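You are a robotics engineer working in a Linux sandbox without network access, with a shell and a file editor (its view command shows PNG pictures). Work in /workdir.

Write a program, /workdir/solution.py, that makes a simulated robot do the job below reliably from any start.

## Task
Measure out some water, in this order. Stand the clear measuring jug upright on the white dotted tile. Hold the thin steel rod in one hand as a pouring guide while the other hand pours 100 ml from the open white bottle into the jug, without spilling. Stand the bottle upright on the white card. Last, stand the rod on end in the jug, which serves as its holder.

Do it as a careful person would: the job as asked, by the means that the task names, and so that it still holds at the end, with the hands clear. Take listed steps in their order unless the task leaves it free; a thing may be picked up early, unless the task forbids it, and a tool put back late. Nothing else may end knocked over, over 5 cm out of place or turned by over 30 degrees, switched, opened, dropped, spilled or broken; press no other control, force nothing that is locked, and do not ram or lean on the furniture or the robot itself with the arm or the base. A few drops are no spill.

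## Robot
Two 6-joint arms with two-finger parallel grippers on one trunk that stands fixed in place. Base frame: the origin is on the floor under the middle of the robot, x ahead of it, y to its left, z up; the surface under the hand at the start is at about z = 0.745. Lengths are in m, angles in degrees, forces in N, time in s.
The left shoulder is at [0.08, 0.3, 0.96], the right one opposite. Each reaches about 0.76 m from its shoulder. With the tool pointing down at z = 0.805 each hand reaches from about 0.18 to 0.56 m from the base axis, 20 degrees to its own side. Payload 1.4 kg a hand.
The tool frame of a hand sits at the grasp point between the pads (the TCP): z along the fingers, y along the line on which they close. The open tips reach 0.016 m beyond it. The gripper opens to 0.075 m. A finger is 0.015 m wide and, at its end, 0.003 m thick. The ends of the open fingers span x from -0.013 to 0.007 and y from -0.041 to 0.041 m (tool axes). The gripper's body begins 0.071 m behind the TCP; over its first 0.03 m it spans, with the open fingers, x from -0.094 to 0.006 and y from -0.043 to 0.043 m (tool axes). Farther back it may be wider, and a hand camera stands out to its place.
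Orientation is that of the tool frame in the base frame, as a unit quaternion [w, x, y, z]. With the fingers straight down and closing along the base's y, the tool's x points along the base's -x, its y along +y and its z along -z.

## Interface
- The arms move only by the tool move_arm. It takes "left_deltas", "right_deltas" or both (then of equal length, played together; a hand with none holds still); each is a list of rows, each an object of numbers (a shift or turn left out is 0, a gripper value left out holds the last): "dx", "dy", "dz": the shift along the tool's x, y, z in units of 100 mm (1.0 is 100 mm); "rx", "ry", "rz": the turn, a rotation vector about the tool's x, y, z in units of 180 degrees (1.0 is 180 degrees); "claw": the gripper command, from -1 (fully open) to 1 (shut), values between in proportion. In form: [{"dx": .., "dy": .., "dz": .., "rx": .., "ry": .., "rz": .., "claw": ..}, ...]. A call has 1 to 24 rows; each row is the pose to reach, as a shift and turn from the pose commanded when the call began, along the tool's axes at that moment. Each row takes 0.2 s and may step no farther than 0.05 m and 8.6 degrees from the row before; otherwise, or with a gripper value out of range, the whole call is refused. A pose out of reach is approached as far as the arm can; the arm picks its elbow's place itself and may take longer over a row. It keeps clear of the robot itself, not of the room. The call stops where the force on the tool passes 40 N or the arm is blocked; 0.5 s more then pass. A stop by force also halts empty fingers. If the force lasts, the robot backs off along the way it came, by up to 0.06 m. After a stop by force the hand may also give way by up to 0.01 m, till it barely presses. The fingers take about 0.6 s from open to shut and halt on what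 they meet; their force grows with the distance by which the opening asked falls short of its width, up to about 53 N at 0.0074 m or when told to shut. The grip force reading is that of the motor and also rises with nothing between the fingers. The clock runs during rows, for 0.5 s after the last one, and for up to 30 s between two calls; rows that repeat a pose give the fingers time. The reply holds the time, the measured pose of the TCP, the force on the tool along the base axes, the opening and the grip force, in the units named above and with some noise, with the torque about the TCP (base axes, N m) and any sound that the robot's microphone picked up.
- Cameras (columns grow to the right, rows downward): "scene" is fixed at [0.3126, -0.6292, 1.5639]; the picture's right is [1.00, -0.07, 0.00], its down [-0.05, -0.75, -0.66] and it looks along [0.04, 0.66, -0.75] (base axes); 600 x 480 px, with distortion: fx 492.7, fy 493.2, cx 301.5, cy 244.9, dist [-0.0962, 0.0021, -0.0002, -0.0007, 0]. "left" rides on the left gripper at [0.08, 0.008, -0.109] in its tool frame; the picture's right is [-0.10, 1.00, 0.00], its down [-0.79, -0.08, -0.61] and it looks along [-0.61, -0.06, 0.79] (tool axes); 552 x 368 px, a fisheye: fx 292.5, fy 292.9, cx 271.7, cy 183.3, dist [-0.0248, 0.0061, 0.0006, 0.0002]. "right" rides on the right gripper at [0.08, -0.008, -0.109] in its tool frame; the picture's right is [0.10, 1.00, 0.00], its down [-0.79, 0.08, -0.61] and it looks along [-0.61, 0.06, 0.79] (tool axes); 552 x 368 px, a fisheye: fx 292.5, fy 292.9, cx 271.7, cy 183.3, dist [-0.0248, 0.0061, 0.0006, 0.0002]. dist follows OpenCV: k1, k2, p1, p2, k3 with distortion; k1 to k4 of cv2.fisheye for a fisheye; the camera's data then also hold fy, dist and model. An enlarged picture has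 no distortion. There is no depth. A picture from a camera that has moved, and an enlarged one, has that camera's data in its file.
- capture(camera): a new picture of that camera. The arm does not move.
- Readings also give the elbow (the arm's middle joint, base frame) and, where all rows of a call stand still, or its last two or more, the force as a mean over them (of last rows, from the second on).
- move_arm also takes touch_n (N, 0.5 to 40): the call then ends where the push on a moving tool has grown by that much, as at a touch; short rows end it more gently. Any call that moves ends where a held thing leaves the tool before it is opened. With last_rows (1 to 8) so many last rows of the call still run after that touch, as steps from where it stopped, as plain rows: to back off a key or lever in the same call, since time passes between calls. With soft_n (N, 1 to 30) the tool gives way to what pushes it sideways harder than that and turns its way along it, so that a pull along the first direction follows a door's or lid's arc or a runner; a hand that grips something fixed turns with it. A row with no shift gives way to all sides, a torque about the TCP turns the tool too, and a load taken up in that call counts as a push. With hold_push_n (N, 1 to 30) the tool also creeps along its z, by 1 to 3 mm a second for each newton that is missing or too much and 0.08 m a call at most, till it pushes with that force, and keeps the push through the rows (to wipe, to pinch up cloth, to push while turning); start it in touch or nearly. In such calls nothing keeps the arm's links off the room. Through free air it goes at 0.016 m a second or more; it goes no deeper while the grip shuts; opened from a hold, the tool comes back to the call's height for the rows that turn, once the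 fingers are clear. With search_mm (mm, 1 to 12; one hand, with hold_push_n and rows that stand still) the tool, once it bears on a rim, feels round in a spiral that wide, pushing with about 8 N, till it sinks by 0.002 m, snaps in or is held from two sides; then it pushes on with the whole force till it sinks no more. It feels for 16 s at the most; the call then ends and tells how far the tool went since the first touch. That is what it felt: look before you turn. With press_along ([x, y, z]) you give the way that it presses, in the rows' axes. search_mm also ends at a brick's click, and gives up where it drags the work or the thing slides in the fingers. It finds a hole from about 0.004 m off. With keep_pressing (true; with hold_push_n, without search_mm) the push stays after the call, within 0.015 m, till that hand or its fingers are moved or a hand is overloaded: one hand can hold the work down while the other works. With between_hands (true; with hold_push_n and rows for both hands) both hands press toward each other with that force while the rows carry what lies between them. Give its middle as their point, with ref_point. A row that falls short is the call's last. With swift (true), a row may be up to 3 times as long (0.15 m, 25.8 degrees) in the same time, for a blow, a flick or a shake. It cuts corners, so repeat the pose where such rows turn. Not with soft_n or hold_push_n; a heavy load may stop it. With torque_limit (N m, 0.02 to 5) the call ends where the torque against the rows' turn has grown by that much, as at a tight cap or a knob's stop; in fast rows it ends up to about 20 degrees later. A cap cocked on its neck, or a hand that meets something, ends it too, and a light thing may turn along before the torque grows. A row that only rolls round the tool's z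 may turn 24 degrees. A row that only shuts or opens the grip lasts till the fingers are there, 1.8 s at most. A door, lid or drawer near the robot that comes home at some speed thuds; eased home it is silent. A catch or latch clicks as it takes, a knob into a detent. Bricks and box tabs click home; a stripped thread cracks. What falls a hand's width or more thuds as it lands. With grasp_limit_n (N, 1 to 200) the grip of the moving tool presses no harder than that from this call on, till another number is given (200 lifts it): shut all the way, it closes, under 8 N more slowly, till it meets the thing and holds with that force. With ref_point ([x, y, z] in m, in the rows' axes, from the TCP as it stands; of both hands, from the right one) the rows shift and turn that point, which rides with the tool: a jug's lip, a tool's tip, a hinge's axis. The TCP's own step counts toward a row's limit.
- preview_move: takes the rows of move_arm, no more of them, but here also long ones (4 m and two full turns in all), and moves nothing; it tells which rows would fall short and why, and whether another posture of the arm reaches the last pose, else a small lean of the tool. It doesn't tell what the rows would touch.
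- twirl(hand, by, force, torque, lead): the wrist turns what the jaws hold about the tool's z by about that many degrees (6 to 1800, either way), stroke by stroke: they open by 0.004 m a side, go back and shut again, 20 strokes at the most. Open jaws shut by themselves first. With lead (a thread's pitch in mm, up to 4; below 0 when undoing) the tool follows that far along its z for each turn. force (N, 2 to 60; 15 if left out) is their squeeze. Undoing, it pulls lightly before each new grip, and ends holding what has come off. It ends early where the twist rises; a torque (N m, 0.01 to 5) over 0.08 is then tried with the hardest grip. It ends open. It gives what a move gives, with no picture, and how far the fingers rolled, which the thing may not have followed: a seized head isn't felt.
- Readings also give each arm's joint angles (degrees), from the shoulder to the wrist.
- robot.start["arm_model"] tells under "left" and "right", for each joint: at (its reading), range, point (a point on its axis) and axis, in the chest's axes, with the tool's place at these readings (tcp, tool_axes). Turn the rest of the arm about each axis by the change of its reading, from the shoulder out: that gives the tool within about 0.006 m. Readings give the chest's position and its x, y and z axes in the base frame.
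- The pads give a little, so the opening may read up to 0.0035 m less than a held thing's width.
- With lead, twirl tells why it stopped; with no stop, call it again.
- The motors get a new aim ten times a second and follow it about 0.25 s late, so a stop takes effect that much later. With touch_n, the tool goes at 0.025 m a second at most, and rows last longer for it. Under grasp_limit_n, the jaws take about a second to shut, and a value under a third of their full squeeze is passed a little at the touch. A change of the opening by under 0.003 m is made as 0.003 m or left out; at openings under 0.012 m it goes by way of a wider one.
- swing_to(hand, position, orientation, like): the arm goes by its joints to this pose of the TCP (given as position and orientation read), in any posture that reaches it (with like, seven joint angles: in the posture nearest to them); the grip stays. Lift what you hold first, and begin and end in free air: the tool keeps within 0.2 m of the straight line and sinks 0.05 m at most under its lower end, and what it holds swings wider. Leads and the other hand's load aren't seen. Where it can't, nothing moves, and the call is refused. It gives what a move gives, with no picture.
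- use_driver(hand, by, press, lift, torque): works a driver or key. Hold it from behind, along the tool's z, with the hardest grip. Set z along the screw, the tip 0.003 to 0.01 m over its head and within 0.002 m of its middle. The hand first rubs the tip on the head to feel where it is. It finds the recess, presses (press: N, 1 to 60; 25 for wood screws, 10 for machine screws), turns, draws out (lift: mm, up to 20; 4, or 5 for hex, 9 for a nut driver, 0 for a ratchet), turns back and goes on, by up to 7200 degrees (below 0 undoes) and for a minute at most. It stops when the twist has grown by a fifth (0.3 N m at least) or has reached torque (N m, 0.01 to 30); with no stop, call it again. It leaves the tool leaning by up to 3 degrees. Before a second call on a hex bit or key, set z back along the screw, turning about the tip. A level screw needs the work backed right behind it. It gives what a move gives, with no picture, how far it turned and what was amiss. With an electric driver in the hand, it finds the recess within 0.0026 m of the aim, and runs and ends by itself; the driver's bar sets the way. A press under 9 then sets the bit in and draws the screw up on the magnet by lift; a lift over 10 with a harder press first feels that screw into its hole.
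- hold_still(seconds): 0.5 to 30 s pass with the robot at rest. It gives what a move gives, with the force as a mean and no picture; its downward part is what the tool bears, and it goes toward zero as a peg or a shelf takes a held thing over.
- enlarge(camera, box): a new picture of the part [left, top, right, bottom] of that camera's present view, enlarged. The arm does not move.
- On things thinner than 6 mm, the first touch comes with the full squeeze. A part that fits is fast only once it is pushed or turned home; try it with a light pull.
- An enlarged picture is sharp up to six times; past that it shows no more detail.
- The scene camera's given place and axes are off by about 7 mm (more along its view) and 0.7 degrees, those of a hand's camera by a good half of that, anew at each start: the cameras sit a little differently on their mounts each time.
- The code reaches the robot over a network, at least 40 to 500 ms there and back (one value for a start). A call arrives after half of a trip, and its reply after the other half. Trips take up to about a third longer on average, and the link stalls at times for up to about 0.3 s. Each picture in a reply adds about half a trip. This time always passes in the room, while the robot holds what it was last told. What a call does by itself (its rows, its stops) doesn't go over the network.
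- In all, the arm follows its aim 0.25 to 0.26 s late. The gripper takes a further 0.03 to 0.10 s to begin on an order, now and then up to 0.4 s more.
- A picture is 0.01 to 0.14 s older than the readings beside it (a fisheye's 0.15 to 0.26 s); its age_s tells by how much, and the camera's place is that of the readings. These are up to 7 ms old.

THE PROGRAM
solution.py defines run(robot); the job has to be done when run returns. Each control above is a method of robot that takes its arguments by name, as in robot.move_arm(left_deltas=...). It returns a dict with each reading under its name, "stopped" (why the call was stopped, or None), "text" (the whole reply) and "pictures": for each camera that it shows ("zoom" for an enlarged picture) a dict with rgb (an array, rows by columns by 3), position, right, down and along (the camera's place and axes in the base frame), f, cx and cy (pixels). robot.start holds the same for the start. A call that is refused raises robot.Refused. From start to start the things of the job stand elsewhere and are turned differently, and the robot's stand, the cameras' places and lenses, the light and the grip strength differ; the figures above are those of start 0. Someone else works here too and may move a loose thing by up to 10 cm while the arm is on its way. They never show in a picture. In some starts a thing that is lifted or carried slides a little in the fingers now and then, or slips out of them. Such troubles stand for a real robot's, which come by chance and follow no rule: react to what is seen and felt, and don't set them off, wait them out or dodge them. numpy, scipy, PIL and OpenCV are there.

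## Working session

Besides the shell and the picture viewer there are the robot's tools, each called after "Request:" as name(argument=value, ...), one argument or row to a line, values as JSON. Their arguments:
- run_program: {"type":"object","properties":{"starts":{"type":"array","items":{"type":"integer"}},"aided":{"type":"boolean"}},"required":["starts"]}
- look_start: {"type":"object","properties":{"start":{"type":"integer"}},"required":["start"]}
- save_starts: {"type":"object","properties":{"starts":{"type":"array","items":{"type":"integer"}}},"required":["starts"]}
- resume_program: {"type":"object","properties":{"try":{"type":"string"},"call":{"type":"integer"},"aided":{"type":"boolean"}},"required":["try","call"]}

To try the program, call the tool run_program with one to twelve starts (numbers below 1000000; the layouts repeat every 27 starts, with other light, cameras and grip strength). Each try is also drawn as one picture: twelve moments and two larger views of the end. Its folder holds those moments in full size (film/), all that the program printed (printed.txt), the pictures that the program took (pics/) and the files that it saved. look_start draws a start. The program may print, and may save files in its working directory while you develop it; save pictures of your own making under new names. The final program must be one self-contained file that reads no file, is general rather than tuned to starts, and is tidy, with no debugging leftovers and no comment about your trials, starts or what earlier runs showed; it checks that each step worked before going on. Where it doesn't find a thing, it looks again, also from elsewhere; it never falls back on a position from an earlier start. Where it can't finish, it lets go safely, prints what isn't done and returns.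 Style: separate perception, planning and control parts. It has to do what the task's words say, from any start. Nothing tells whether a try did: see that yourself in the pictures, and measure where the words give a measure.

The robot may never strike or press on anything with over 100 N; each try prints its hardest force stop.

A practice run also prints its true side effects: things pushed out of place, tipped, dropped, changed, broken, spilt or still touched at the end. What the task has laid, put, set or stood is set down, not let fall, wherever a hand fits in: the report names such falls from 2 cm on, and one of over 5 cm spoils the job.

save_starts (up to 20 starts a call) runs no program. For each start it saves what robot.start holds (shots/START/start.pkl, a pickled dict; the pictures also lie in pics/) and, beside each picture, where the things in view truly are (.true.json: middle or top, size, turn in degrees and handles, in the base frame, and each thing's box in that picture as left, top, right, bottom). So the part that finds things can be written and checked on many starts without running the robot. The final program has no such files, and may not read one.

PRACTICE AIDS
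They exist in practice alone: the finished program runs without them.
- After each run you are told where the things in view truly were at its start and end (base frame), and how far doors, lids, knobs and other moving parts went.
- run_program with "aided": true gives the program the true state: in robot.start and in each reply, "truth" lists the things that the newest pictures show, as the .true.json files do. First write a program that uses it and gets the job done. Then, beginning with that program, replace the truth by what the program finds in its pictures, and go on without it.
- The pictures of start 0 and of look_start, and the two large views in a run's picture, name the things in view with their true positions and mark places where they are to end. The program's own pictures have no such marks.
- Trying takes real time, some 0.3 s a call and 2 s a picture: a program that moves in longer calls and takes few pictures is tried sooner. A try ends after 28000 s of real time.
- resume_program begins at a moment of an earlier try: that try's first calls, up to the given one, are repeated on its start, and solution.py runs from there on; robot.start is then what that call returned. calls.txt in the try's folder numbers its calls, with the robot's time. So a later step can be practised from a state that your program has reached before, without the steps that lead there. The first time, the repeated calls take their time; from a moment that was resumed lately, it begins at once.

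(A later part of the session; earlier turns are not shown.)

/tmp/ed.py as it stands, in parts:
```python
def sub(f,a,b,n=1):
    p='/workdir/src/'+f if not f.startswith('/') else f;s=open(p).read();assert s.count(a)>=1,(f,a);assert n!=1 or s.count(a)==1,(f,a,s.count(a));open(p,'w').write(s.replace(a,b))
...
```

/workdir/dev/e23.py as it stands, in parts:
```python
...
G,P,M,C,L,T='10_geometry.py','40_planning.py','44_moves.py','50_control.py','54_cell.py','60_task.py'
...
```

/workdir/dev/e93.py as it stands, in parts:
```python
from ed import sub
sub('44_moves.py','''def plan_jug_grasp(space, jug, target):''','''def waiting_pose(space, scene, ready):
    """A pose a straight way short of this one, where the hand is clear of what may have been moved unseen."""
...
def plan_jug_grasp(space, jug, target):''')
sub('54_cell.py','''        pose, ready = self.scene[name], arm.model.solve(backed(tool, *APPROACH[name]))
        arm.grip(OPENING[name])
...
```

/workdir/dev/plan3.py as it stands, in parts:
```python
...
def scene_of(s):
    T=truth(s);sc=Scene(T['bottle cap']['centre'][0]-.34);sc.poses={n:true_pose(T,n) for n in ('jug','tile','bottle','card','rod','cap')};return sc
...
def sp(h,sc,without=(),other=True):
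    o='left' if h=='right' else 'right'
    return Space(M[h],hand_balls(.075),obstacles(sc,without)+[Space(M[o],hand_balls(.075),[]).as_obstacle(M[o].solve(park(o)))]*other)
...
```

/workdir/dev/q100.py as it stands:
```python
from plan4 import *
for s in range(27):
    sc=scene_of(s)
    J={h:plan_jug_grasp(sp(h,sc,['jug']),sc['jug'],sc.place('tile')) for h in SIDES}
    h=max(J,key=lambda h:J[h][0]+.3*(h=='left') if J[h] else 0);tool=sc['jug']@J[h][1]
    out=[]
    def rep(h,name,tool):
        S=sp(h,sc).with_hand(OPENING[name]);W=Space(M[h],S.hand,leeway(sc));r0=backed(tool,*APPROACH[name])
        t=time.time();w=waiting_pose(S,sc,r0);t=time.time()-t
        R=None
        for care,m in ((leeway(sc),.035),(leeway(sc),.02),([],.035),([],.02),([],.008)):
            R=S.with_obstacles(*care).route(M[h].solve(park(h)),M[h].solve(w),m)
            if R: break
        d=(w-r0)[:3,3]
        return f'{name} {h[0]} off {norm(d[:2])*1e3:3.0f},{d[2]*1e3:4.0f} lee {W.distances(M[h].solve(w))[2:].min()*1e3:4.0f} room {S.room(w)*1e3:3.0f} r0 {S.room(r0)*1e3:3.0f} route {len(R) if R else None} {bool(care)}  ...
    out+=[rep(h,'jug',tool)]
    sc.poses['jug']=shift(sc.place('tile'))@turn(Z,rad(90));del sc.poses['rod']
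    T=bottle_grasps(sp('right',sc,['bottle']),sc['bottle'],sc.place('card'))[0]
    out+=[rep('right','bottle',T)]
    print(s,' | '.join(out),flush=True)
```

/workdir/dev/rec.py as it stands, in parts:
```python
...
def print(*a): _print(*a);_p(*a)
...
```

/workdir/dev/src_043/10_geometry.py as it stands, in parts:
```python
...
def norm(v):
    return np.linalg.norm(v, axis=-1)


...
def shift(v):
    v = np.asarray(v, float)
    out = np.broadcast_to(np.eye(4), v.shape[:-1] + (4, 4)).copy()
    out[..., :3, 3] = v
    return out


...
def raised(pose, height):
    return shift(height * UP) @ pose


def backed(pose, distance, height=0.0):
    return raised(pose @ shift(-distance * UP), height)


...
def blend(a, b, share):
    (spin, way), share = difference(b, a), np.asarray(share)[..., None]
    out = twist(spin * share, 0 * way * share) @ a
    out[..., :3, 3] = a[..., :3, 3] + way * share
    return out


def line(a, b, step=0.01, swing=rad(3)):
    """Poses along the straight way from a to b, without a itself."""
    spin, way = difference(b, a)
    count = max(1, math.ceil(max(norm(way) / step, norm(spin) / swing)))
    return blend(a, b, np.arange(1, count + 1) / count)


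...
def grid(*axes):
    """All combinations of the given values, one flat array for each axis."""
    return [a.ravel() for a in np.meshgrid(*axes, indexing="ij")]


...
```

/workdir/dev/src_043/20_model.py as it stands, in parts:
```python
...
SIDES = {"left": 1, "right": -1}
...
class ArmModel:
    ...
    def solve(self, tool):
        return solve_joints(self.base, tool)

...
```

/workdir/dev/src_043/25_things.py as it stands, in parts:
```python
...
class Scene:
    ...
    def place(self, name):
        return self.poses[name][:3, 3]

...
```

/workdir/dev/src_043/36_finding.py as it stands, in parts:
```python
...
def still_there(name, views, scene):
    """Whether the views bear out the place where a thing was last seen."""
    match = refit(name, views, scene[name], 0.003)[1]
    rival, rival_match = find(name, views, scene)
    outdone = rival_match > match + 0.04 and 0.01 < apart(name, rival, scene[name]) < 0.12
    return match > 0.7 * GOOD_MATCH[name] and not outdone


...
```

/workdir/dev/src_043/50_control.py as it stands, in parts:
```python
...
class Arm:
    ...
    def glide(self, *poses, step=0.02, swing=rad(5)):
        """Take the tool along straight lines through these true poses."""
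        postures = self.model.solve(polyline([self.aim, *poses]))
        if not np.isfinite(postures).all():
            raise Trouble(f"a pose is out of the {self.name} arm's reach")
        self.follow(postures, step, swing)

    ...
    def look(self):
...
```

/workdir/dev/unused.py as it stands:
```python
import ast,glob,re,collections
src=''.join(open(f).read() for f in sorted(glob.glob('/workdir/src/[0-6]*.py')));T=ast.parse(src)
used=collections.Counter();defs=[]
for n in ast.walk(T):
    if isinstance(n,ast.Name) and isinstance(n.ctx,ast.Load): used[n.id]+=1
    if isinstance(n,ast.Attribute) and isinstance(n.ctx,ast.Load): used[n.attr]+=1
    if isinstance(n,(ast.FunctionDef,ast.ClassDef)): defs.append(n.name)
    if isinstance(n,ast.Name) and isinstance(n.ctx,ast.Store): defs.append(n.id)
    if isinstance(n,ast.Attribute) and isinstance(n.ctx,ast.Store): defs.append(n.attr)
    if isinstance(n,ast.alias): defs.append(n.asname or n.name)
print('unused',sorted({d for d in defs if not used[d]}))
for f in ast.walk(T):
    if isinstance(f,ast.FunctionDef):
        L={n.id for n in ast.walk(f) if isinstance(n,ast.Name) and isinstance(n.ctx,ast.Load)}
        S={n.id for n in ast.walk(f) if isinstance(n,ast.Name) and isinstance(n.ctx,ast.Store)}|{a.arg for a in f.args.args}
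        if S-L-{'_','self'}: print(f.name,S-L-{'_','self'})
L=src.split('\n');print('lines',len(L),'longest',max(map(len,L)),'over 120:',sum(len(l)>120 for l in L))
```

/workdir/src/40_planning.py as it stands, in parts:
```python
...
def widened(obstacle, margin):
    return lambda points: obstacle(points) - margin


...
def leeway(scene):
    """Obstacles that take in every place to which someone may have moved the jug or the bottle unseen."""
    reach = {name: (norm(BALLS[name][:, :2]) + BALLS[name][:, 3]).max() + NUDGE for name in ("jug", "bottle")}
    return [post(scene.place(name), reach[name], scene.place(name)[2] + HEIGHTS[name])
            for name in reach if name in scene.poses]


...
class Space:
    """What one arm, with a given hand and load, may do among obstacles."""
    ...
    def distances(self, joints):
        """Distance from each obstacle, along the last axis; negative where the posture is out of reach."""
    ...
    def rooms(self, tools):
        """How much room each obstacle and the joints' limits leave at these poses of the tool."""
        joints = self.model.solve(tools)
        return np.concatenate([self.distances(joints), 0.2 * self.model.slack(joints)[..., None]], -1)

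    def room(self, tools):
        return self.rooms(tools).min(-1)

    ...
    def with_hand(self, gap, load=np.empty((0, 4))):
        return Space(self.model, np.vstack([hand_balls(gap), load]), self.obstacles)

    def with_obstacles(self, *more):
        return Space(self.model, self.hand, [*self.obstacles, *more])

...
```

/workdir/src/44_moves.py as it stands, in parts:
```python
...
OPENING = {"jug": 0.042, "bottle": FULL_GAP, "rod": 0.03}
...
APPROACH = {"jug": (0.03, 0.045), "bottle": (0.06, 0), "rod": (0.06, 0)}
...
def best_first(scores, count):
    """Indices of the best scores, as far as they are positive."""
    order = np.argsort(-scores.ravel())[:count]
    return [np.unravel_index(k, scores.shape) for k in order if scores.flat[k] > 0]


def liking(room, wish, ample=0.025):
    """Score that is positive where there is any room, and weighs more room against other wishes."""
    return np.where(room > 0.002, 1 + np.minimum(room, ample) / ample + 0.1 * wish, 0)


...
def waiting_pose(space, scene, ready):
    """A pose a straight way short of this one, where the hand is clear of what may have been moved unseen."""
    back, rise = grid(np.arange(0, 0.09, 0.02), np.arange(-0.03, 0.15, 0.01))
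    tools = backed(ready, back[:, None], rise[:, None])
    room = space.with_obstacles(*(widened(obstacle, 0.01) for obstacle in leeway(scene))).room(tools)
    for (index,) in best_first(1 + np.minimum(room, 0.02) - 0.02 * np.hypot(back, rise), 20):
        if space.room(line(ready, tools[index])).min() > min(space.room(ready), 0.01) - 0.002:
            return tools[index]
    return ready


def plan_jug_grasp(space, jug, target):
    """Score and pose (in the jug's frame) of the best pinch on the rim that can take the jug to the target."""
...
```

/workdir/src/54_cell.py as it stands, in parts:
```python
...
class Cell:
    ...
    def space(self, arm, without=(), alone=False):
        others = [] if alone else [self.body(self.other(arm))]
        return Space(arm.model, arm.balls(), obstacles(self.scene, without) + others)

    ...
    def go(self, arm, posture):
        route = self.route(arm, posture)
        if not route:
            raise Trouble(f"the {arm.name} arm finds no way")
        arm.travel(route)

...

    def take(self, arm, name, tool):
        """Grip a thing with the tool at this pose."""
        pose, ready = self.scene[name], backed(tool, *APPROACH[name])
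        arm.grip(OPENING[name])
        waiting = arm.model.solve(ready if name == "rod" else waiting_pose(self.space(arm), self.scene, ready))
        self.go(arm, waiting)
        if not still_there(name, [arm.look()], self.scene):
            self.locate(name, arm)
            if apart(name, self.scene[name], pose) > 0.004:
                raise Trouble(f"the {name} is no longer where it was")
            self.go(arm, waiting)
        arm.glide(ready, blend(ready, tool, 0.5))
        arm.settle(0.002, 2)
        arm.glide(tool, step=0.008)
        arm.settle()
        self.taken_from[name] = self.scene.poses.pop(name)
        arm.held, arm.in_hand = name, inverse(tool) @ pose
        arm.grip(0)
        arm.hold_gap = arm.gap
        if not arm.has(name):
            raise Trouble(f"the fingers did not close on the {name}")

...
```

```bash
cd /workdir/dev; export OMP_NUM_THREADS=1 OPENBLAS_NUM_THREADS=1; cat > q101.py <<'EOF'
from plan4 import *
for s in (0,2,7,12,14,18,21):
    sc=scene_of(s)
    J={h:plan_jug_grasp(sp(h,sc,['jug']),sc['jug'],sc.place('tile')) for h in SIDES}
    h=max(J,key=lambda h:J[h][0]+.3*(h=='left') if J[h] else 0);tool=sc['jug']@J[h][1]
    S=sp(h,sc).with_hand(OPENING['jug']);W=Space(M[h],S.hand,leeway(sc));r0=backed(tool,*APPROACH['jug'])
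    print(s,'r0',S.rooms(r0)*1e3//1)
    for d,u in ((.06,-.03),(.06,-.02),(.08,-.03),(.08,-.02),(.1,-.04),(.1,-.03)):
        T=backed(r0,d,u);L=S.rooms(line(r0,T));print('  ',d,u,W.distances(M[h].solve(T))[2:]*1e3//1,S.room(T)*1e3//1,S.rooms(T).argmin(),L.min()*1e3//1,L.min(0).argmin())
EOF
python q101.py
```

```text
0 r0 [445. 248. 143. 126. 219. 105.  14.  31.  61. 129.  59. 211. 280. 175.  86.]
   0.06 -0.03 [  2. -45.] 28.0 7 16.0 6
   0.06 -0.02 [ 11. -35.] 26.0 6 15.0 6
   0.08 -0.03 [ 21. -35.] 38.0 6 15.0 6
   0.08 -0.02 [ 29. -25.] 32.0 6 13.0 6
   0.1 -0.04 [ 34. -35.] 48.0 10 15.0 6
   0.1 -0.03 [ 40. -25.] 47.0 6 14.0 6
2 r0 [447. 257. 143. 129. 259.  97.   7.  31.  43. 171. 290. 194. 179. 390. 111.]
   0.06 -0.03 [  2. 150.] 10.0 6 7.0 6
   0.06 -0.02 [ 11. 150.] 0.0 6 0.0 6
   0.08 -0.03 [ 21. 136.] 2.0 6 1.0 6
   0.08 -0.02 [ 29. 136.] -8.0 6 -8.0 6
   0.1 -0.04 [ 34. 123.] 8.0 6 3.0 6
   0.1 -0.03 [ 40. 123.] 0.0 6 -4.0 6
7 r0 [384. 246. 143. 146. 255.  99.   7.  31.  48. 190. 299. 164. 157. 319. 122.]
   0.06 -0.03 [  2. 239.] 10.0 6 8.0 6
   0.06 -0.02 [ 11. 239.] 0.0 6 0.0 6
   0.08 -0.03 [ 21. 253.] 2.0 6 2.0 6
   0.08 -0.02 [ 29. 253.] -8.0 6 -8.0 6
   0.1 -0.04 [ 34. 267.] 3.0 6 3.0 6
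   0.1 -0.03 [ 40. 267.] -7.0 6 -7.0 6
12 r0 [347. 240. 143. 152. 252. 135.   7.  31.  57. 159. 307. 133. 174. 307. 126.]
   0.06 -0.03 [  2. 239.] 9.0 6 7.0 6
   0.06 -0.02 [ 11. 239.] -1.0 6 -1.0 6
   0.08 -0.03 [ 21. 250.] 1.0 6 1.0 6
   0.08 -0.02 [ 29. 250.] -9.0 6 -9.0 6
   0.1 -0.04 [ 34. 262.] 2.0 6 2.0 6
   0.1 -0.03 [ 40. 262.] -8.0 6 -8.0 6
14 r0 [369. 240. 143. 148. 252. 120.   4.  31.  61. 155.  93. 203. 224. 290.  95.]
   0.06 -0.03 [ 2. 27.] 0.0 6 0.0 6
   0.06 -0.02 [11. 27.] -9.0 6 -9.0 6
   0.08 -0.03 [21. 41.] -10.0 6 -10.0 6
   0.08 -0.02 [29. 42.] -18.0 6 -18.0 6
   0.1 -0.04 [34. 56.] -12.0 6 -12.0 6
   0.1 -0.03 [40. 56.] -19.0 6 -19.0 6
18 r0 [405. 249. 143. 141. 267. 109.   9.  31.  61. 166. 272. 194. 185. 387. 110.]
   0.06 -0.03 [  2. 201.] 13.0 6 10.0 6
   0.06 -0.02 [ 11. 201.] 3.0 6 3.0 6
   0.08 -0.03 [ 21. 211.] 5.0 6 5.0 6
   0.08 -0.02 [ 29. 211.] -5.0 6 -5.0 6
   0.1 -0.04 [ 34. 222.] 5.0 6 5.0 6
   0.1 -0.03 [ 40. 222.] -5.0 6 -5.0 6
21 r0 [382. 240. 143. 145. 265. 134.  10.  31.  45. 214. 323. 136. 161. 365.  88.]
   0.06 -0.03 [  2. 274.] 11.0 6 10.0 6
   0.06 -0.02 [ 11. 274.] 5.0 6 5.0 6
   0.08 -0.03 [ 21. 291.] 5.0 6 5.0 6
   0.08 -0.02 [ 29. 291.] -3.0 6 -3.0 6
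   0.1 -0.04 [ 34. 307.] 5.0 6 5.0 6
   0.1 -0.03 [ 40. 307.] -3.0 6 -3.0 6
```

```bash
cd /workdir/dev; export OMP_NUM_THREADS=1 OPENBLAS_NUM_THREADS=1; cat > e94.py <<'EOF'
from ed import sub
sub('44_moves.py','''    back, rise = grid(np.arange(0, 0.09, 0.02), np.arange(-0.03, 0.15, 0.01))
    tools = backed(ready, back[:, None], rise[:, None])
    room = space.with_obstacles(*(widened(obstacle, 0.01) for obstacle in leeway(scene))).room(tools)
    for (index,) in best_first(1 + np.minimum(room, 0.02) - 0.02 * np.hypot(back, rise), 20):
        if space.room(line(ready, tools[index])).min() > min(space.room(ready), 0.01) - 0.002:
            return tools[index]
    return ready
''','''    back, aside, rise = grid(np.arange(0, 0.13, 0.03), np.arange(-0.06, 0.07, 0.03), np.arange(-0.04, 0.15, 0.01))
    tools = raised(ready, rise[:, None]) @ shift(np.c_[0 * back, aside, -back])
    aloof = Space(space.model, space.hand, leeway(scene)).distances(space.model.solve(tools))
    scores = liking(space.room(tools), 500 * np.minimum(aloof, 0.03).sum(1) - 10 * norm(np.c_[back, aside, rise]))
    least = min(space.room(ready), 0.01) - 0.002
    free = (tools[index] for index in best_first(scores, 60) if space.room(line(ready, tools[index])).min() > least)
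    return next(free, ready)
''')
sub('54_cell.py','''    def take(self, arm, name, tool):''','''    def approach(self, arm, name, ready):
        """Bring the hand to this pose beside a thing. Returns False as soon as that is not seen in its place."""
        stops = [ready] if name == "rod" else [waiting_pose(self.space(arm), self.scene, ready), ready]
        self.go(arm, arm.model.solve(stops[0]))
        for stop in stops:
            arm.glide(stop)
            if not still_there(name, [arm.look()], self.scene):
                return False
        return True

    def take(self, arm, name, tool):''')
sub('54_cell.py','''        waiting = arm.model.solve(ready if name == "rod" else waiting_pose(self.space(arm), self.scene, ready))
        self.go(arm, waiting)
        if not still_there(name, [arm.look()], self.scene):
''','''        if not self.approach(arm, name, ready):
''')
sub('54_cell.py','''            self.go(arm, waiting)
        arm.glide(ready, blend(ready, tool, 0.5))
''','''            self.go(arm, arm.model.solve(ready))
        arm.glide(blend(arm.aim, tool, 0.5))
''')
EOF
python e94.py; sed -i 's/W.distances(M\[h\].solve(w))\[2:\].min()\*1e3:4.0f/W.distances(M[h].solve(w))[2:]*1e3\/\/1/' q100.py; time python q100.py
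```

```text
0 jug l off 104,  60 lee [81. 15.] room  30 r0  15 route 5 True 0.035 0.05s | bottle r off  54, 125 lee [58. 31.] room  69 r0  13 route 2 True 0.035 0.03s
1 jug l off  61,  28 lee [31. 43.] room  32 r0  18 route 3 True 0.035 0.04s | bottle r off  54, 125 lee [58. 31.] room  55 r0  13 route 2 True 0.035 0.04s
2 jug l off 100,   1 lee [ 24. 170.] room  30 r0   8 route 2 True 0.035 0.05s | bottle r off  54, 125 lee [71. 31.] room  47 r0  13 route 2 True 0.035 0.03s
3 jug l off  26,  35 lee [33. 49.] room  28 r0  19 route 3 True 0.035 0.04s | bottle r off  54, 125 lee [58. 31.] room  57 r0  13 route 2 True 0.035 0.03s
4 jug l off  30,  18 lee [31. 31.] room  36 r0  28 route 3 True 0.035 0.03s | bottle r off  27, -27 lee [ 65. -60.] room  17 r0  13 route 2 True 0.035 0.01s
5 jug r off  78,  15 lee [31. 66.] room  31 r0  15 route 4 True 0.035 0.03s | bottle r off  54, 125 lee [33. 31.] room  67 r0  13 route 4 True 0.035 0.03s
6 jug l off  48,  16 lee [30. 86.] room  32 r0  25 route 5 True 0.035 0.02s | bottle r off  54, 125 lee [58. 31.] room  48 r0  13 route 2 True 0.035 0.03s
7 jug l off  85,   3 lee [ 27. 244.] room   9 r0   8 route 2 True 0.02 0.04s | bottle r off  27, 143 lee [34. 48.] room  67 r0  13 route 2 True 0.035 0.04s
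8 jug l off  61,  28 lee [ 31. 194.] room  29 r0   5 route 2 True 0.035 0.03s | bottle r off  54, 125 lee [58. 31.] room  80 r0  13 route 2 True 0.035 0.03s
9 jug r off  40,  33 lee [30. 32.] room  62 r0  31 route 3 True 0.035 0.01s | bottle r off  54, 125 lee [75. 31.] room  44 r0  13 route 3 True 0.035 0.03s
10 jug l off 100,  11 lee [ 34. 143.] room  38 r0  11 route 2 True 0.035 0.04s | bottle r off  54, 125 lee [83. 31.] room  62 r0  13 route 2 True 0.035 0.03s
11 jug l off 100,  11 lee [ 34. 194.] room  29 r0  15 route 2 True 0.035 0.03s | bottle r off  54, 125 lee [67. 31.] room  46 r0  13 route 3 True 0.035 0.03s
12 jug l off 100,   1 lee [ 24. 216.] room  16 r0   7 route 2 True 0.035 0.04s | bottle r off  27, -27 lee [103. -60.] room  16 r0  13 route 2 True 0.035 0.01s
13 jug l off  61,  28 lee [ 31. 251.] room  27 r0  31 route 2 True 0.035 0.03s | bottle r off  54, 125 lee [58. 31.] room  60 r0  13 route 2 True 0.035 0.03s
14 jug l off 100,   1 lee [24. 28.] room  21 r0   5 route 3 True 0.02 0.04s | bottle r off  62, 125 lee [66. 31.] room  48 r0  13 route 2 True 0.035 0.03s
15 jug l off  81,  26 lee [37. 49.] room  49 r0  23 route 3 True 0.035 0.03s | bottle r off  54, 125 lee [68. 31.] room  50 r0  13 route 2 True 0.035 0.03s
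16 jug r off   0,   0 lee [36. 48.] room  27 r0  27 route 2 True 0.035 0.01s | bottle r off  27, -27 lee [ 54. -60.] room  16 r0  13 route 2 True 0.035 0.01s
17 jug l off 100,  21 lee [ 44. 108.] room  26 r0  12 route 4 True 0.035 0.02s | bottle r off  27, 133 lee [65. 38.] room  63 r0  13 route 2 True 0.035 0.03s
18 jug l off  85,   3 lee [ 27. 195.] room  12 r0  10 route 3 True 0.02 0.03s | bottle r off  54, 125 lee [96. 31.] room  64 r0  13 route 2 True 0.035 0.03s
19 jug l off 100,   1 lee [24. 50.] room  16 r0   8 route 6 True 0.02 0.06s | bottle r off  40, 133 lee [34. 38.] room  66 r0  13 route 2 True 0.035 0.04s
20 jug l off  85,  13 lee [ 36. 124.] room  25 r0  16 route 5 True 0.035 0.04s | bottle r off  40, 133 lee [109.  38.] room  27 r0  13 route 3 True 0.035 0.02s
21 jug l off 100,   1 lee [ 24. 291.] room  25 r0  11 route 3 True 0.02 0.04s | bottle r off  54, 125 lee [58. 31.] room  83 r0  13 route 2 True 0.035 0.03s
22 jug l off  61,  28 lee [31. 37.] room  29 r0  21 route 4 True 0.035 0.03s | bottle r off  40, 133 lee [209.  38.] room  30 r0  13 route 3 True 0.035 0.02s
23 jug l off  81,  26 lee [ 37. 131.] room  26 r0  18 route 3 True 0.035 0.04s | bottle r off  62, 125 lee [38. 31.] room  74 r0  13 route 2 True 0.035 0.03s
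24 jug l off  66,  61 lee [60. 34.] room  32 r0  23 route 2 True 0.035 0.03s | bottle r off  54, 125 lee [66. 31.] room  70 r0  13 route 2 True 0.035 0.03s
25 jug l off  81,  16 lee [ 30. 102.] room  26 r0  17 route 3 True 0.035 0.04s | bottle r off  27, 133 lee [87. 38.] room  42 r0  13 route 3 True 0.035 0.02s
26 jug l off  85,  13 lee [ 36. 103.] room  31 r0  15 route 2 True 0.035 0.03s | bottle r off  54, 125 lee [58. 31.] room  60 r0  13 route 2 True 0.035 0.03s
real	0m28.589s
user	0m28.452s
sys	0m0.116s
```

```bash
cd /workdir; export OMP_NUM_THREADS=1 OPENBLAS_NUM_THREADS=1; cat src/[0-6]*.py > solution.py; awk 'length>120' solution.py | head; (cd dev; python unused.py | head); python -c "import solution; print('ok')"; rm -rf __pycache__; mkdir -p dev/src_045; cp src/* dev/src_045/; cp solution.py dev/final_v4.py; md5sum solution.py; grep -n "def approach" -A32 solution.py
```

```text
unused ['_', '__getitem__', 'run']
lines 2623 longest 120 over 120: 0
ok
f81766bba6c5f002ec2ecaf42c2add88  solution.py
2156:    def approach(self, arm, name, ready):
2157-        """Bring the hand to this pose beside a thing. Returns False as soon as that is not seen in its place."""
2158-        stops = [ready] if name == "rod" else [waiting_pose(self.space(arm), self.scene, ready), ready]
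2159-        self.go(arm, arm.model.solve(stops[0]))
2160-        for stop in stops:
2161-            arm.glide(stop)
2162-            if not still_there(name, [arm.look()], self.scene):
2163-                return False
2164-        return True
2165-
2166-    def take(self, arm, name, tool):
2167-        """Grip a thing with the tool at this pose."""
2168-        pose, ready = self.scene[name], backed(tool, *APPROACH[name])
2169-        arm.grip(OPENING[name])
2170-        if not self.approach(arm, name, ready):
2171-            self.locate(name, arm)
2172-            if apart(name, self.scene[name], pose) > 0.004:
2173-                raise Trouble(f"the {name} is no longer where it was")
2174-            self.go(arm, arm.model.solve(ready))
2175-        arm.glide(blend(arm.aim, tool, 0.5))
2176-        arm.settle(0.002, 2)
2177-        arm.glide(tool, step=0.008)
2178-        arm.settle()
2179-        self.taken_from[name] = self.scene.poses.pop(name)
2180-        arm.held, arm.in_hand = name, inverse(tool) @ pose
2181-        arm.grip(0)
2182-        arm.hold_gap = arm.gap
2183-        if not arm.has(name):
2184-            raise Trouble(f"the fingers did not close on the {name}")
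2185-
2186-    def check_hold(self, arm):
2187-        """Make sure that the hand still has its thing, and see how that sits in the fingers. Returns the match."""
2188-        views, helper, arm.hold_gap = [], self.other(arm), arm.gap
```

Request:
run_program(
  starts=[251,252,248,255,256,257,258,259],
)

```text
start 251: the program ran to its end; ended at 877 s after 564 calls; force stops 0; side effects: none; picture: runs/045_start251/film.png
truly, at the start (base frame, m): measuring jug middle [0.68, 0.06, 0.817], turned 169.0 degrees; calibration tile middle [0.472, -0.094, 0.753], turned -154.0 degrees; extension bar middle [0.469, 0.243, 0.754], turned 145.0 degrees; water bottle middle [0.511, -0.276, 0.839], turned -1.0 degrees; index card middle [0.755, -0.203, 0.746], turned 10.0 degrees; bottle cap middle [0.73, 0.27, 0.753], turned 0.0 degrees
truly, at the end (base frame, m): measuring jug middle [0.458, -0.092, 0.833], turned 169.0 degrees; calibration tile middle [0.472, -0.094, 0.753], turned -154.0 degrees; extension bar middle [0.448, -0.081, 0.838], turned 149.0 degrees; water bottle middle [0.754, -0.206, 0.841], turned 27.0 degrees; index card middle [0.759, -0.202, 0.746], turned 10.0 degrees
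truly, parts that move: right wall cupboard door turns from 0 (shut) to 108 (open) degrees: 0 at the start, 0 to 0 on the way, 0 at the end
Trouble in standing the bottle on the card: move_arm: stopped in row 18 (left hand): the held thing left the tool; the commanded pose is now the measured one.
The jug holds about 98 ml.

start 252: the program ran to its end; ended at 1087 s after 582 calls; force stops 0; side effects: none; picture: runs/045_start252/film.png
truly, at the start (base frame, m): measuring jug middle [0.648, -0.09, 0.817], turned -78.0 degrees; calibration tile middle [0.36, -0.026, 0.753], turned 110.0 degrees; extension bar middle [0.478, 0.246, 0.754], turned -95.0 degrees; water bottle middle [0.362, -0.214, 0.839], turned 63.0 degrees; index card middle [0.514, -0.217, 0.746], turned 96.0 degrees; bottle cap middle [0.63, 0.27, 0.753], turned 0.0 degrees
truly, at the end (base frame, m): measuring jug middle [0.344, -0.022, 0.833], turned 168.0 degrees; calibration tile middle [0.36, -0.026, 0.753], turned 110.0 degrees; extension bar middle [0.331, -0.024, 0.839], turned 173.0 degrees; water bottle middle [0.517, -0.217, 0.841], turned 96.0 degrees; index card middle [0.515, -0.214, 0.746], turned 96.0 degrees; bottle cap middle [0.63, 0.27, 0.753], turned 0.0 degrees
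truly, parts that move: right wall cupboard door turns from 0 (shut) to 108 (open) degrees: 0 at the start, 0 to 0 on the way, 0 at the end; left wall cupboard door turns from 0 (shut) to 108 (open) degrees: 0 at the start, 0 to 0 on the way, 0 at the end
The jug holds about 99 ml.

start 248: the program ran to its end; ended at 1256 s after 662 calls; force stops 0; side effects: none; picture: runs/045_start248/film.png
truly, at the start (base frame, m): measuring jug middle [0.588, 0.061, 0.817], turned 9.0 degrees; calibration tile middle [0.335, -0.047, 0.753], turned 39.0 degrees; extension bar middle [0.393, 0.294, 0.754], turned 0.0 degrees; water bottle middle [0.475, -0.201, 0.839], turned 2.0 degrees; index card middle [0.594, -0.19, 0.746], turned -50.0 degrees; bottle cap middle [0.58, 0.32, 0.753], turned 0.0 degrees
truly, at the end (base frame, m): measuring jug middle [0.346, -0.046, 0.833], turned 9.0 degrees; calibration tile middle [0.335, -0.047, 0.753], turned 39.0 degrees; extension bar middle [0.295, -0.054, 0.839], turned -172.0 degrees; water bottle middle [0.596, -0.192, 0.841], turned 54.0 degrees; index card middle [0.597, -0.188, 0.746], turned -50.0 degrees; bottle cap middle [0.58, 0.32, 0.753], turned 0.0 degrees
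truly, parts that move: right wall cupboard door turns from 0 (shut) to 108 (open) degrees: 0 at the start, 0 to 0 on the way, 0 at the end
Trouble in standing the jug on the tile: the jug is no longer where it was.
Trouble in standing the jug on the tile: the jug's handle is where the bottle has to pour.
The jug holds about 100 ml.

start 255: the program ran to its end; ended at 1137 s after 590 calls; force stops 0; side effects: none; picture: runs/045_start255/film.png
truly, at the start (base frame, m): measuring jug middle [0.563, 0.079, 0.817], turned 95.0 degrees; calibration tile middle [0.378, -0.001, 0.753], turned -94.0 degrees; extension bar middle [0.333, 0.185, 0.754], turned -180.0 degrees; water bottle middle [0.286, -0.25, 0.839], turned 37.0 degrees; index card middle [0.483, -0.192, 0.746], turned -49.0 degrees; bottle cap middle [0.58, 0.27, 0.753], turned 0.0 degrees
truly, at the end (base frame, m): measuring jug middle [0.377, 0.011, 0.833], turned 91.0 degrees; calibration tile middle [0.378, -0.001, 0.753], turned -94.0 degrees; extension bar middle [0.346, 0.008, 0.84], turned 156.0 degrees; water bottle middle [0.484, -0.192, 0.841], turned 32.0 degrees; index card middle [0.481, -0.191, 0.746], turned -49.0 degrees; bottle cap middle [0.58, 0.27, 0.753], turned 0.0 degrees
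truly, parts that move: right wall cupboard door turns from 0 (shut) to 108 (open) degrees: 0 at the start, 0 to 0 on the way, 0 at the end
The jug holds about 99 ml.

start 256: the program ran to its end; ended at 892 s after 563 calls; force stops 0; side effects: none; picture: runs/045_start256/film.png
truly, at the start (base frame, m): measuring jug middle [0.461, 0.157, 0.817], turned 95.0 degrees; calibration tile middle [0.392, -0.082, 0.753], turned -73.0 degrees; extension bar middle [0.34, 0.279, 0.754], turned -179.0 degrees; water bottle middle [0.377, -0.206, 0.839], turned 75.0 degrees; index card middle [0.578, -0.263, 0.746], turned 66.0 degrees; bottle cap middle [0.58, 0.27, 0.753], turned 0.0 degrees
truly, at the end (base frame, m): measuring jug middle [0.394, -0.071, 0.833], turned 87.0 degrees; calibration tile middle [0.392, -0.082, 0.753], turned -73.0 degrees; extension bar middle [0.362, -0.089, 0.84], turned -176.0 degrees; water bottle middle [0.58, -0.264, 0.841], turned 106.0 degrees; index card middle [0.583, -0.26, 0.746], turned 66.0 degrees; bottle cap middle [0.58, 0.27, 0.753], turned 0.0 degrees
truly, parts that move: right wall cupboard door turns from 0 (shut) to 108 (open) degrees: 0 at the start, 0 to 0 on the way, 0 at the end
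Trouble in pouring the water along the rod: the rod is no longer where it was.
The jug holds about 98 ml.

start 257: the program ran to its end; ended at 972 s after 565 calls; force stops 0; side effects: none; picture: runs/045_start257/film.png
truly, at the start (base frame, m): measuring jug middle [0.553, 0.04, 0.817], turned 96.0 degrees; calibration tile middle [0.328, 0.109, 0.753], turned 75.0 degrees; extension bar middle [0.34, 0.29, 0.754], turned -139.0 degrees; water bottle middle [0.387, -0.08, 0.839], turned 33.0 degrees; index card middle [0.577, -0.166, 0.746], turned -58.0 degrees; bottle cap middle [0.58, 0.37, 0.753], turned 0.0 degrees
truly, at the end (base frame, m): measuring jug middle [0.328, 0.122, 0.833], turned 92.0 degrees; calibration tile middle [0.328, 0.109, 0.753], turned 75.0 degrees; extension bar middle [0.305, 0.128, 0.84], turned 143.0 degrees; water bottle middle [0.58, -0.166, 0.841], turned 79.0 degrees; index card middle [0.576, -0.164, 0.746], turned -58.0 degrees; bottle cap middle [0.58, 0.37, 0.753], turned 0.0 degrees
truly, parts that move: right wall cupboard door turns from 0 (shut) to 108 (open) degrees: 0 at the start, 0 to 0 on the way, 0 at the end
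Trouble in pouring the water along the rod: move_arm: stopped in row 7 (left hand): the held thing left the tool; the commanded pose is now the measured one.
The jug holds about 99 ml.

start 258: the program ran to its end; ended at 980 s after 604 calls; force stops 0; side effects: none; picture: runs/045_start258/film.png
truly, at the start (base frame, m): measuring jug middle [0.494, 0.113, 0.817], turned -108.0 degrees; calibration tile middle [0.335, 0.032, 0.753], turned -83.0 degrees; extension bar middle [0.223, 0.123, 0.754], turned -96.0 degrees; water bottle middle [0.327, -0.122, 0.839], turned 164.0 degrees; index card middle [0.512, -0.147, 0.746], turned -151.0 degrees; bottle cap middle [0.53, 0.37, 0.753], turned 0.0 degrees
truly, at the end (base frame, m): measuring jug middle [0.327, 0.027, 0.833], turned 179.0 degrees; calibration tile middle [0.335, 0.032, 0.753], turned -83.0 degrees; extension bar middle [0.31, 0.018, 0.84], turned -171.0 degrees; water bottle middle [0.512, -0.147, 0.841], turned 176.0 degrees; index card middle [0.515, -0.144, 0.746], turned -151.0 degrees; bottle cap middle [0.53, 0.37, 0.753], turned 0.0 degrees
truly, parts that move: right wall cupboard door turns from 0 (shut) to 108 (open) degrees: 0 at the start, 0 to 0 on the way, 0 at the end
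Trouble in pouring the water along the rod: move_arm: stopped in row 5 (left hand): the held thing left the tool; the commanded pose is now the measured one.
The jug holds about 99 ml.

start 259: the program ran to its end; ended at 1465 s after 807 calls; force stops 0; side effects: none; picture: runs/045_start259/film.png
truly, at the start (base frame, m): measuring jug middle [0.489, -0.075, 0.817], turned 0.0 degrees; calibration tile middle [0.301, -0.095, 0.753], turned 179.0 degrees; extension bar middle [0.383, 0.111, 0.754], turned -115.0 degrees; water bottle middle [0.299, -0.287, 0.839], turned -160.0 degrees; index card middle [0.53, -0.273, 0.746], turned 9.0 degrees; bottle cap middle [0.53, 0.27, 0.753], turned 0.0 degrees
truly, at the end (base frame, m): measuring jug middle [0.318, -0.093, 0.833], turned 6.0 degrees; calibration tile middle [0.301, -0.095, 0.753], turned 179.0 degrees; extension bar middle [0.284, -0.069, 0.839], turned 123.0 degrees; water bottle middle [0.535, -0.274, 0.841], turned 177.0 degrees; index card middle [0.529, -0.273, 0.746], turned 9.0 degrees; bottle cap middle [0.53, 0.27, 0.753], turned 0.0 degrees
truly, parts that move: right wall cupboard door turns from 0 (shut) to 108 (open) degrees: 0 at the start, 0 to 0 on the way, 0 at the end; left wall cupboard door turns from 0 (shut) to 108 (open) degrees: 0 at the start, 0 to 0 on the way, 0 at the end
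Trouble in pouring the water along the rod: move_arm: stopped in row 3 (left hand): the held thing left the tool; the commanded pose is now the measured one.
Trouble in pouring the water along the rod: move_arm: stopped in row 5 (left hand): the held thing left the tool; the commanded pose is now the measured one.
Trouble in pouring the water along the rod: the bottle has slid in the fingers.
Trouble in standing the bottle on the card: the bottle does not stand on the card.
The jug holds about 105 ml.
```

View /workdir/runs/045_start251/film.png

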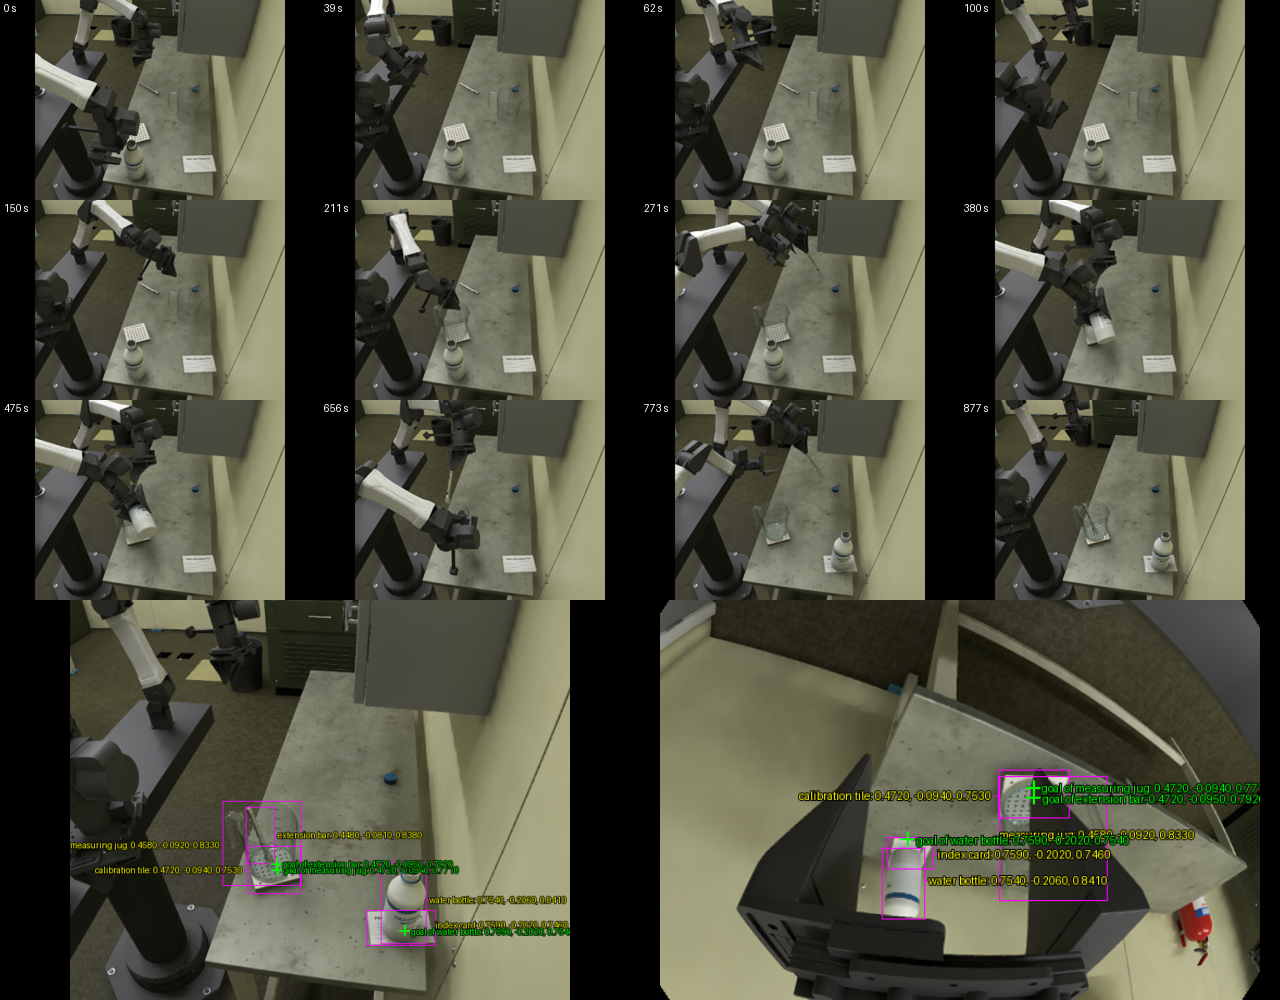

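View /workdir/runs/045_start259/film.png

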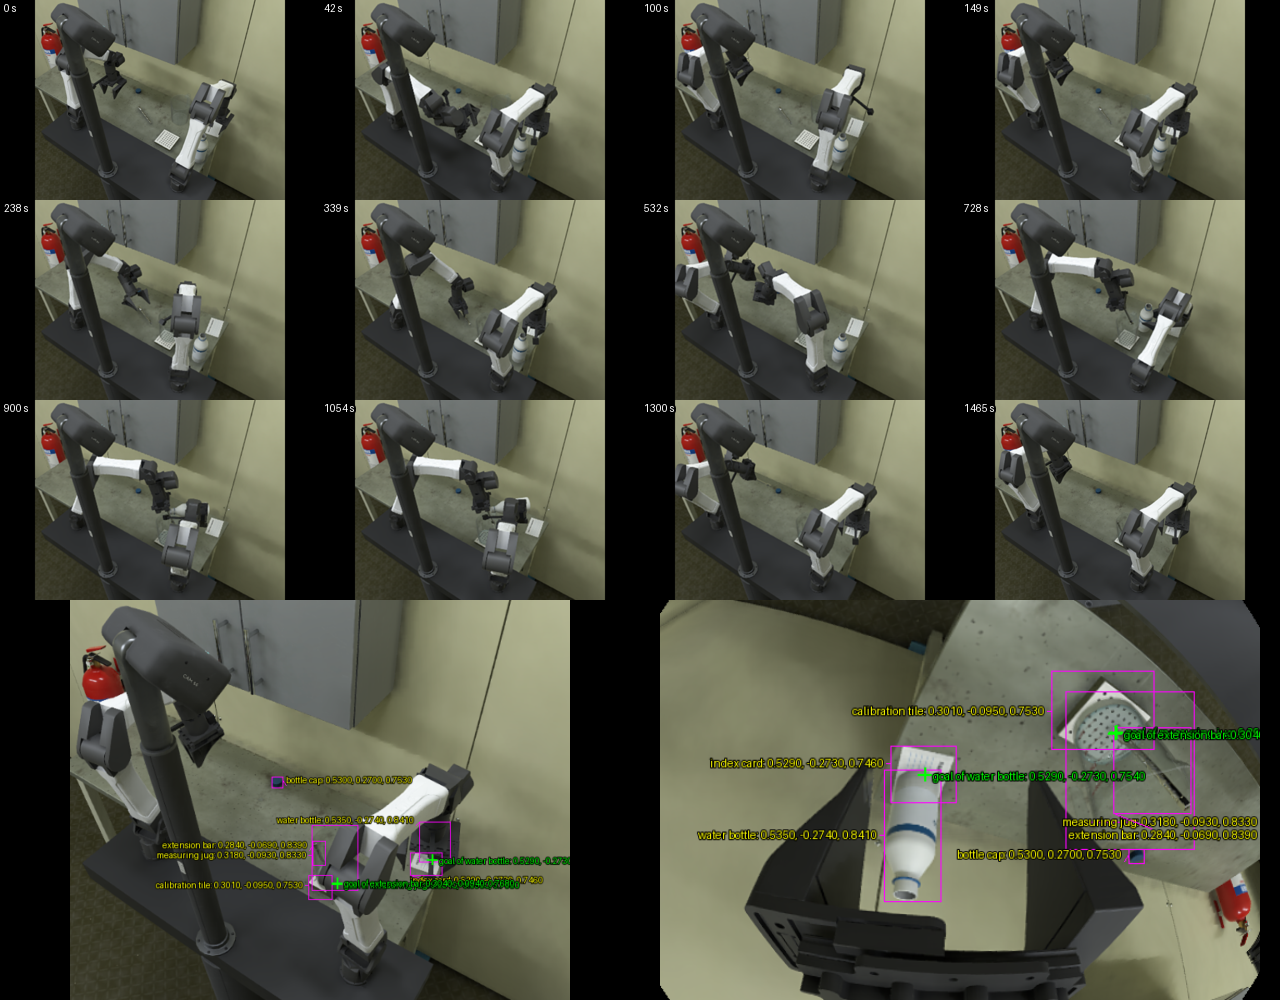

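```bash
cd /workdir/runs; grep -n -i "left the\|stop" 045_start251/calls.txt 045_start257/calls.txt 045_start258/calls.txt 045_start259/calls.txt | cut -c1-200 | head -20; tail -5 045_start251/calls.txt | cut -c1-200; cat ../dev/q94.py
```

```text
560 872.0 s move_arm
561 873.2 s move_arm
562 874.4 s move_arm
563 875.5 s move_arm
564 876.7 s move_arm
import glob,os,sys,json,cv2,numpy as np
def pic_views(run):
    d=f'/workdir/runs/{run}';fs=sorted(glob.glob(d+'/pics/*.png'),key=lambda f:int(os.path.basename(f).split('_')[0]));fs=[f for f in fs if not os.path.basename(f).startswith('000_')]
    P=[l.split() for l in open(d+'/calls.txt')];P=[l for l in P if l[3] in('capture','enlarge')]
    return [(int(l[0]),float(l[1]),f) for l,f in zip(P,fs)]
if __name__=='__main__':
    ims=[]
    for a in sys.argv[1:]:
        run,lo,hi=a.split(':')
        for c,t,f in pic_views(run):
            if int(lo)<=c<=int(hi):
                j=json.load(open(f[:-4]+'.json'));im=cv2.imread(f);im=cv2.resize(im,(int(im.shape[1]*300/im.shape[0]),300));k=np.zeros((300,450,3),np.uint8);k[:,:min(450,im.shape[1])]=im[:,:450]
                cv2.putText(k,f"{run[-3:]} c{c} {os.path.basename(f)[:-4]} {np.round(j['position'],2)}",(4,14),0,.5,(0,255,255));ims.append(k)
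    while len(ims)%4: ims.append(ims[0]*0)
    cv2.imwrite('a.png',np.vstack([np.hstack(ims[i:i+4]) for i in range(0,len(ims),4)]))
```

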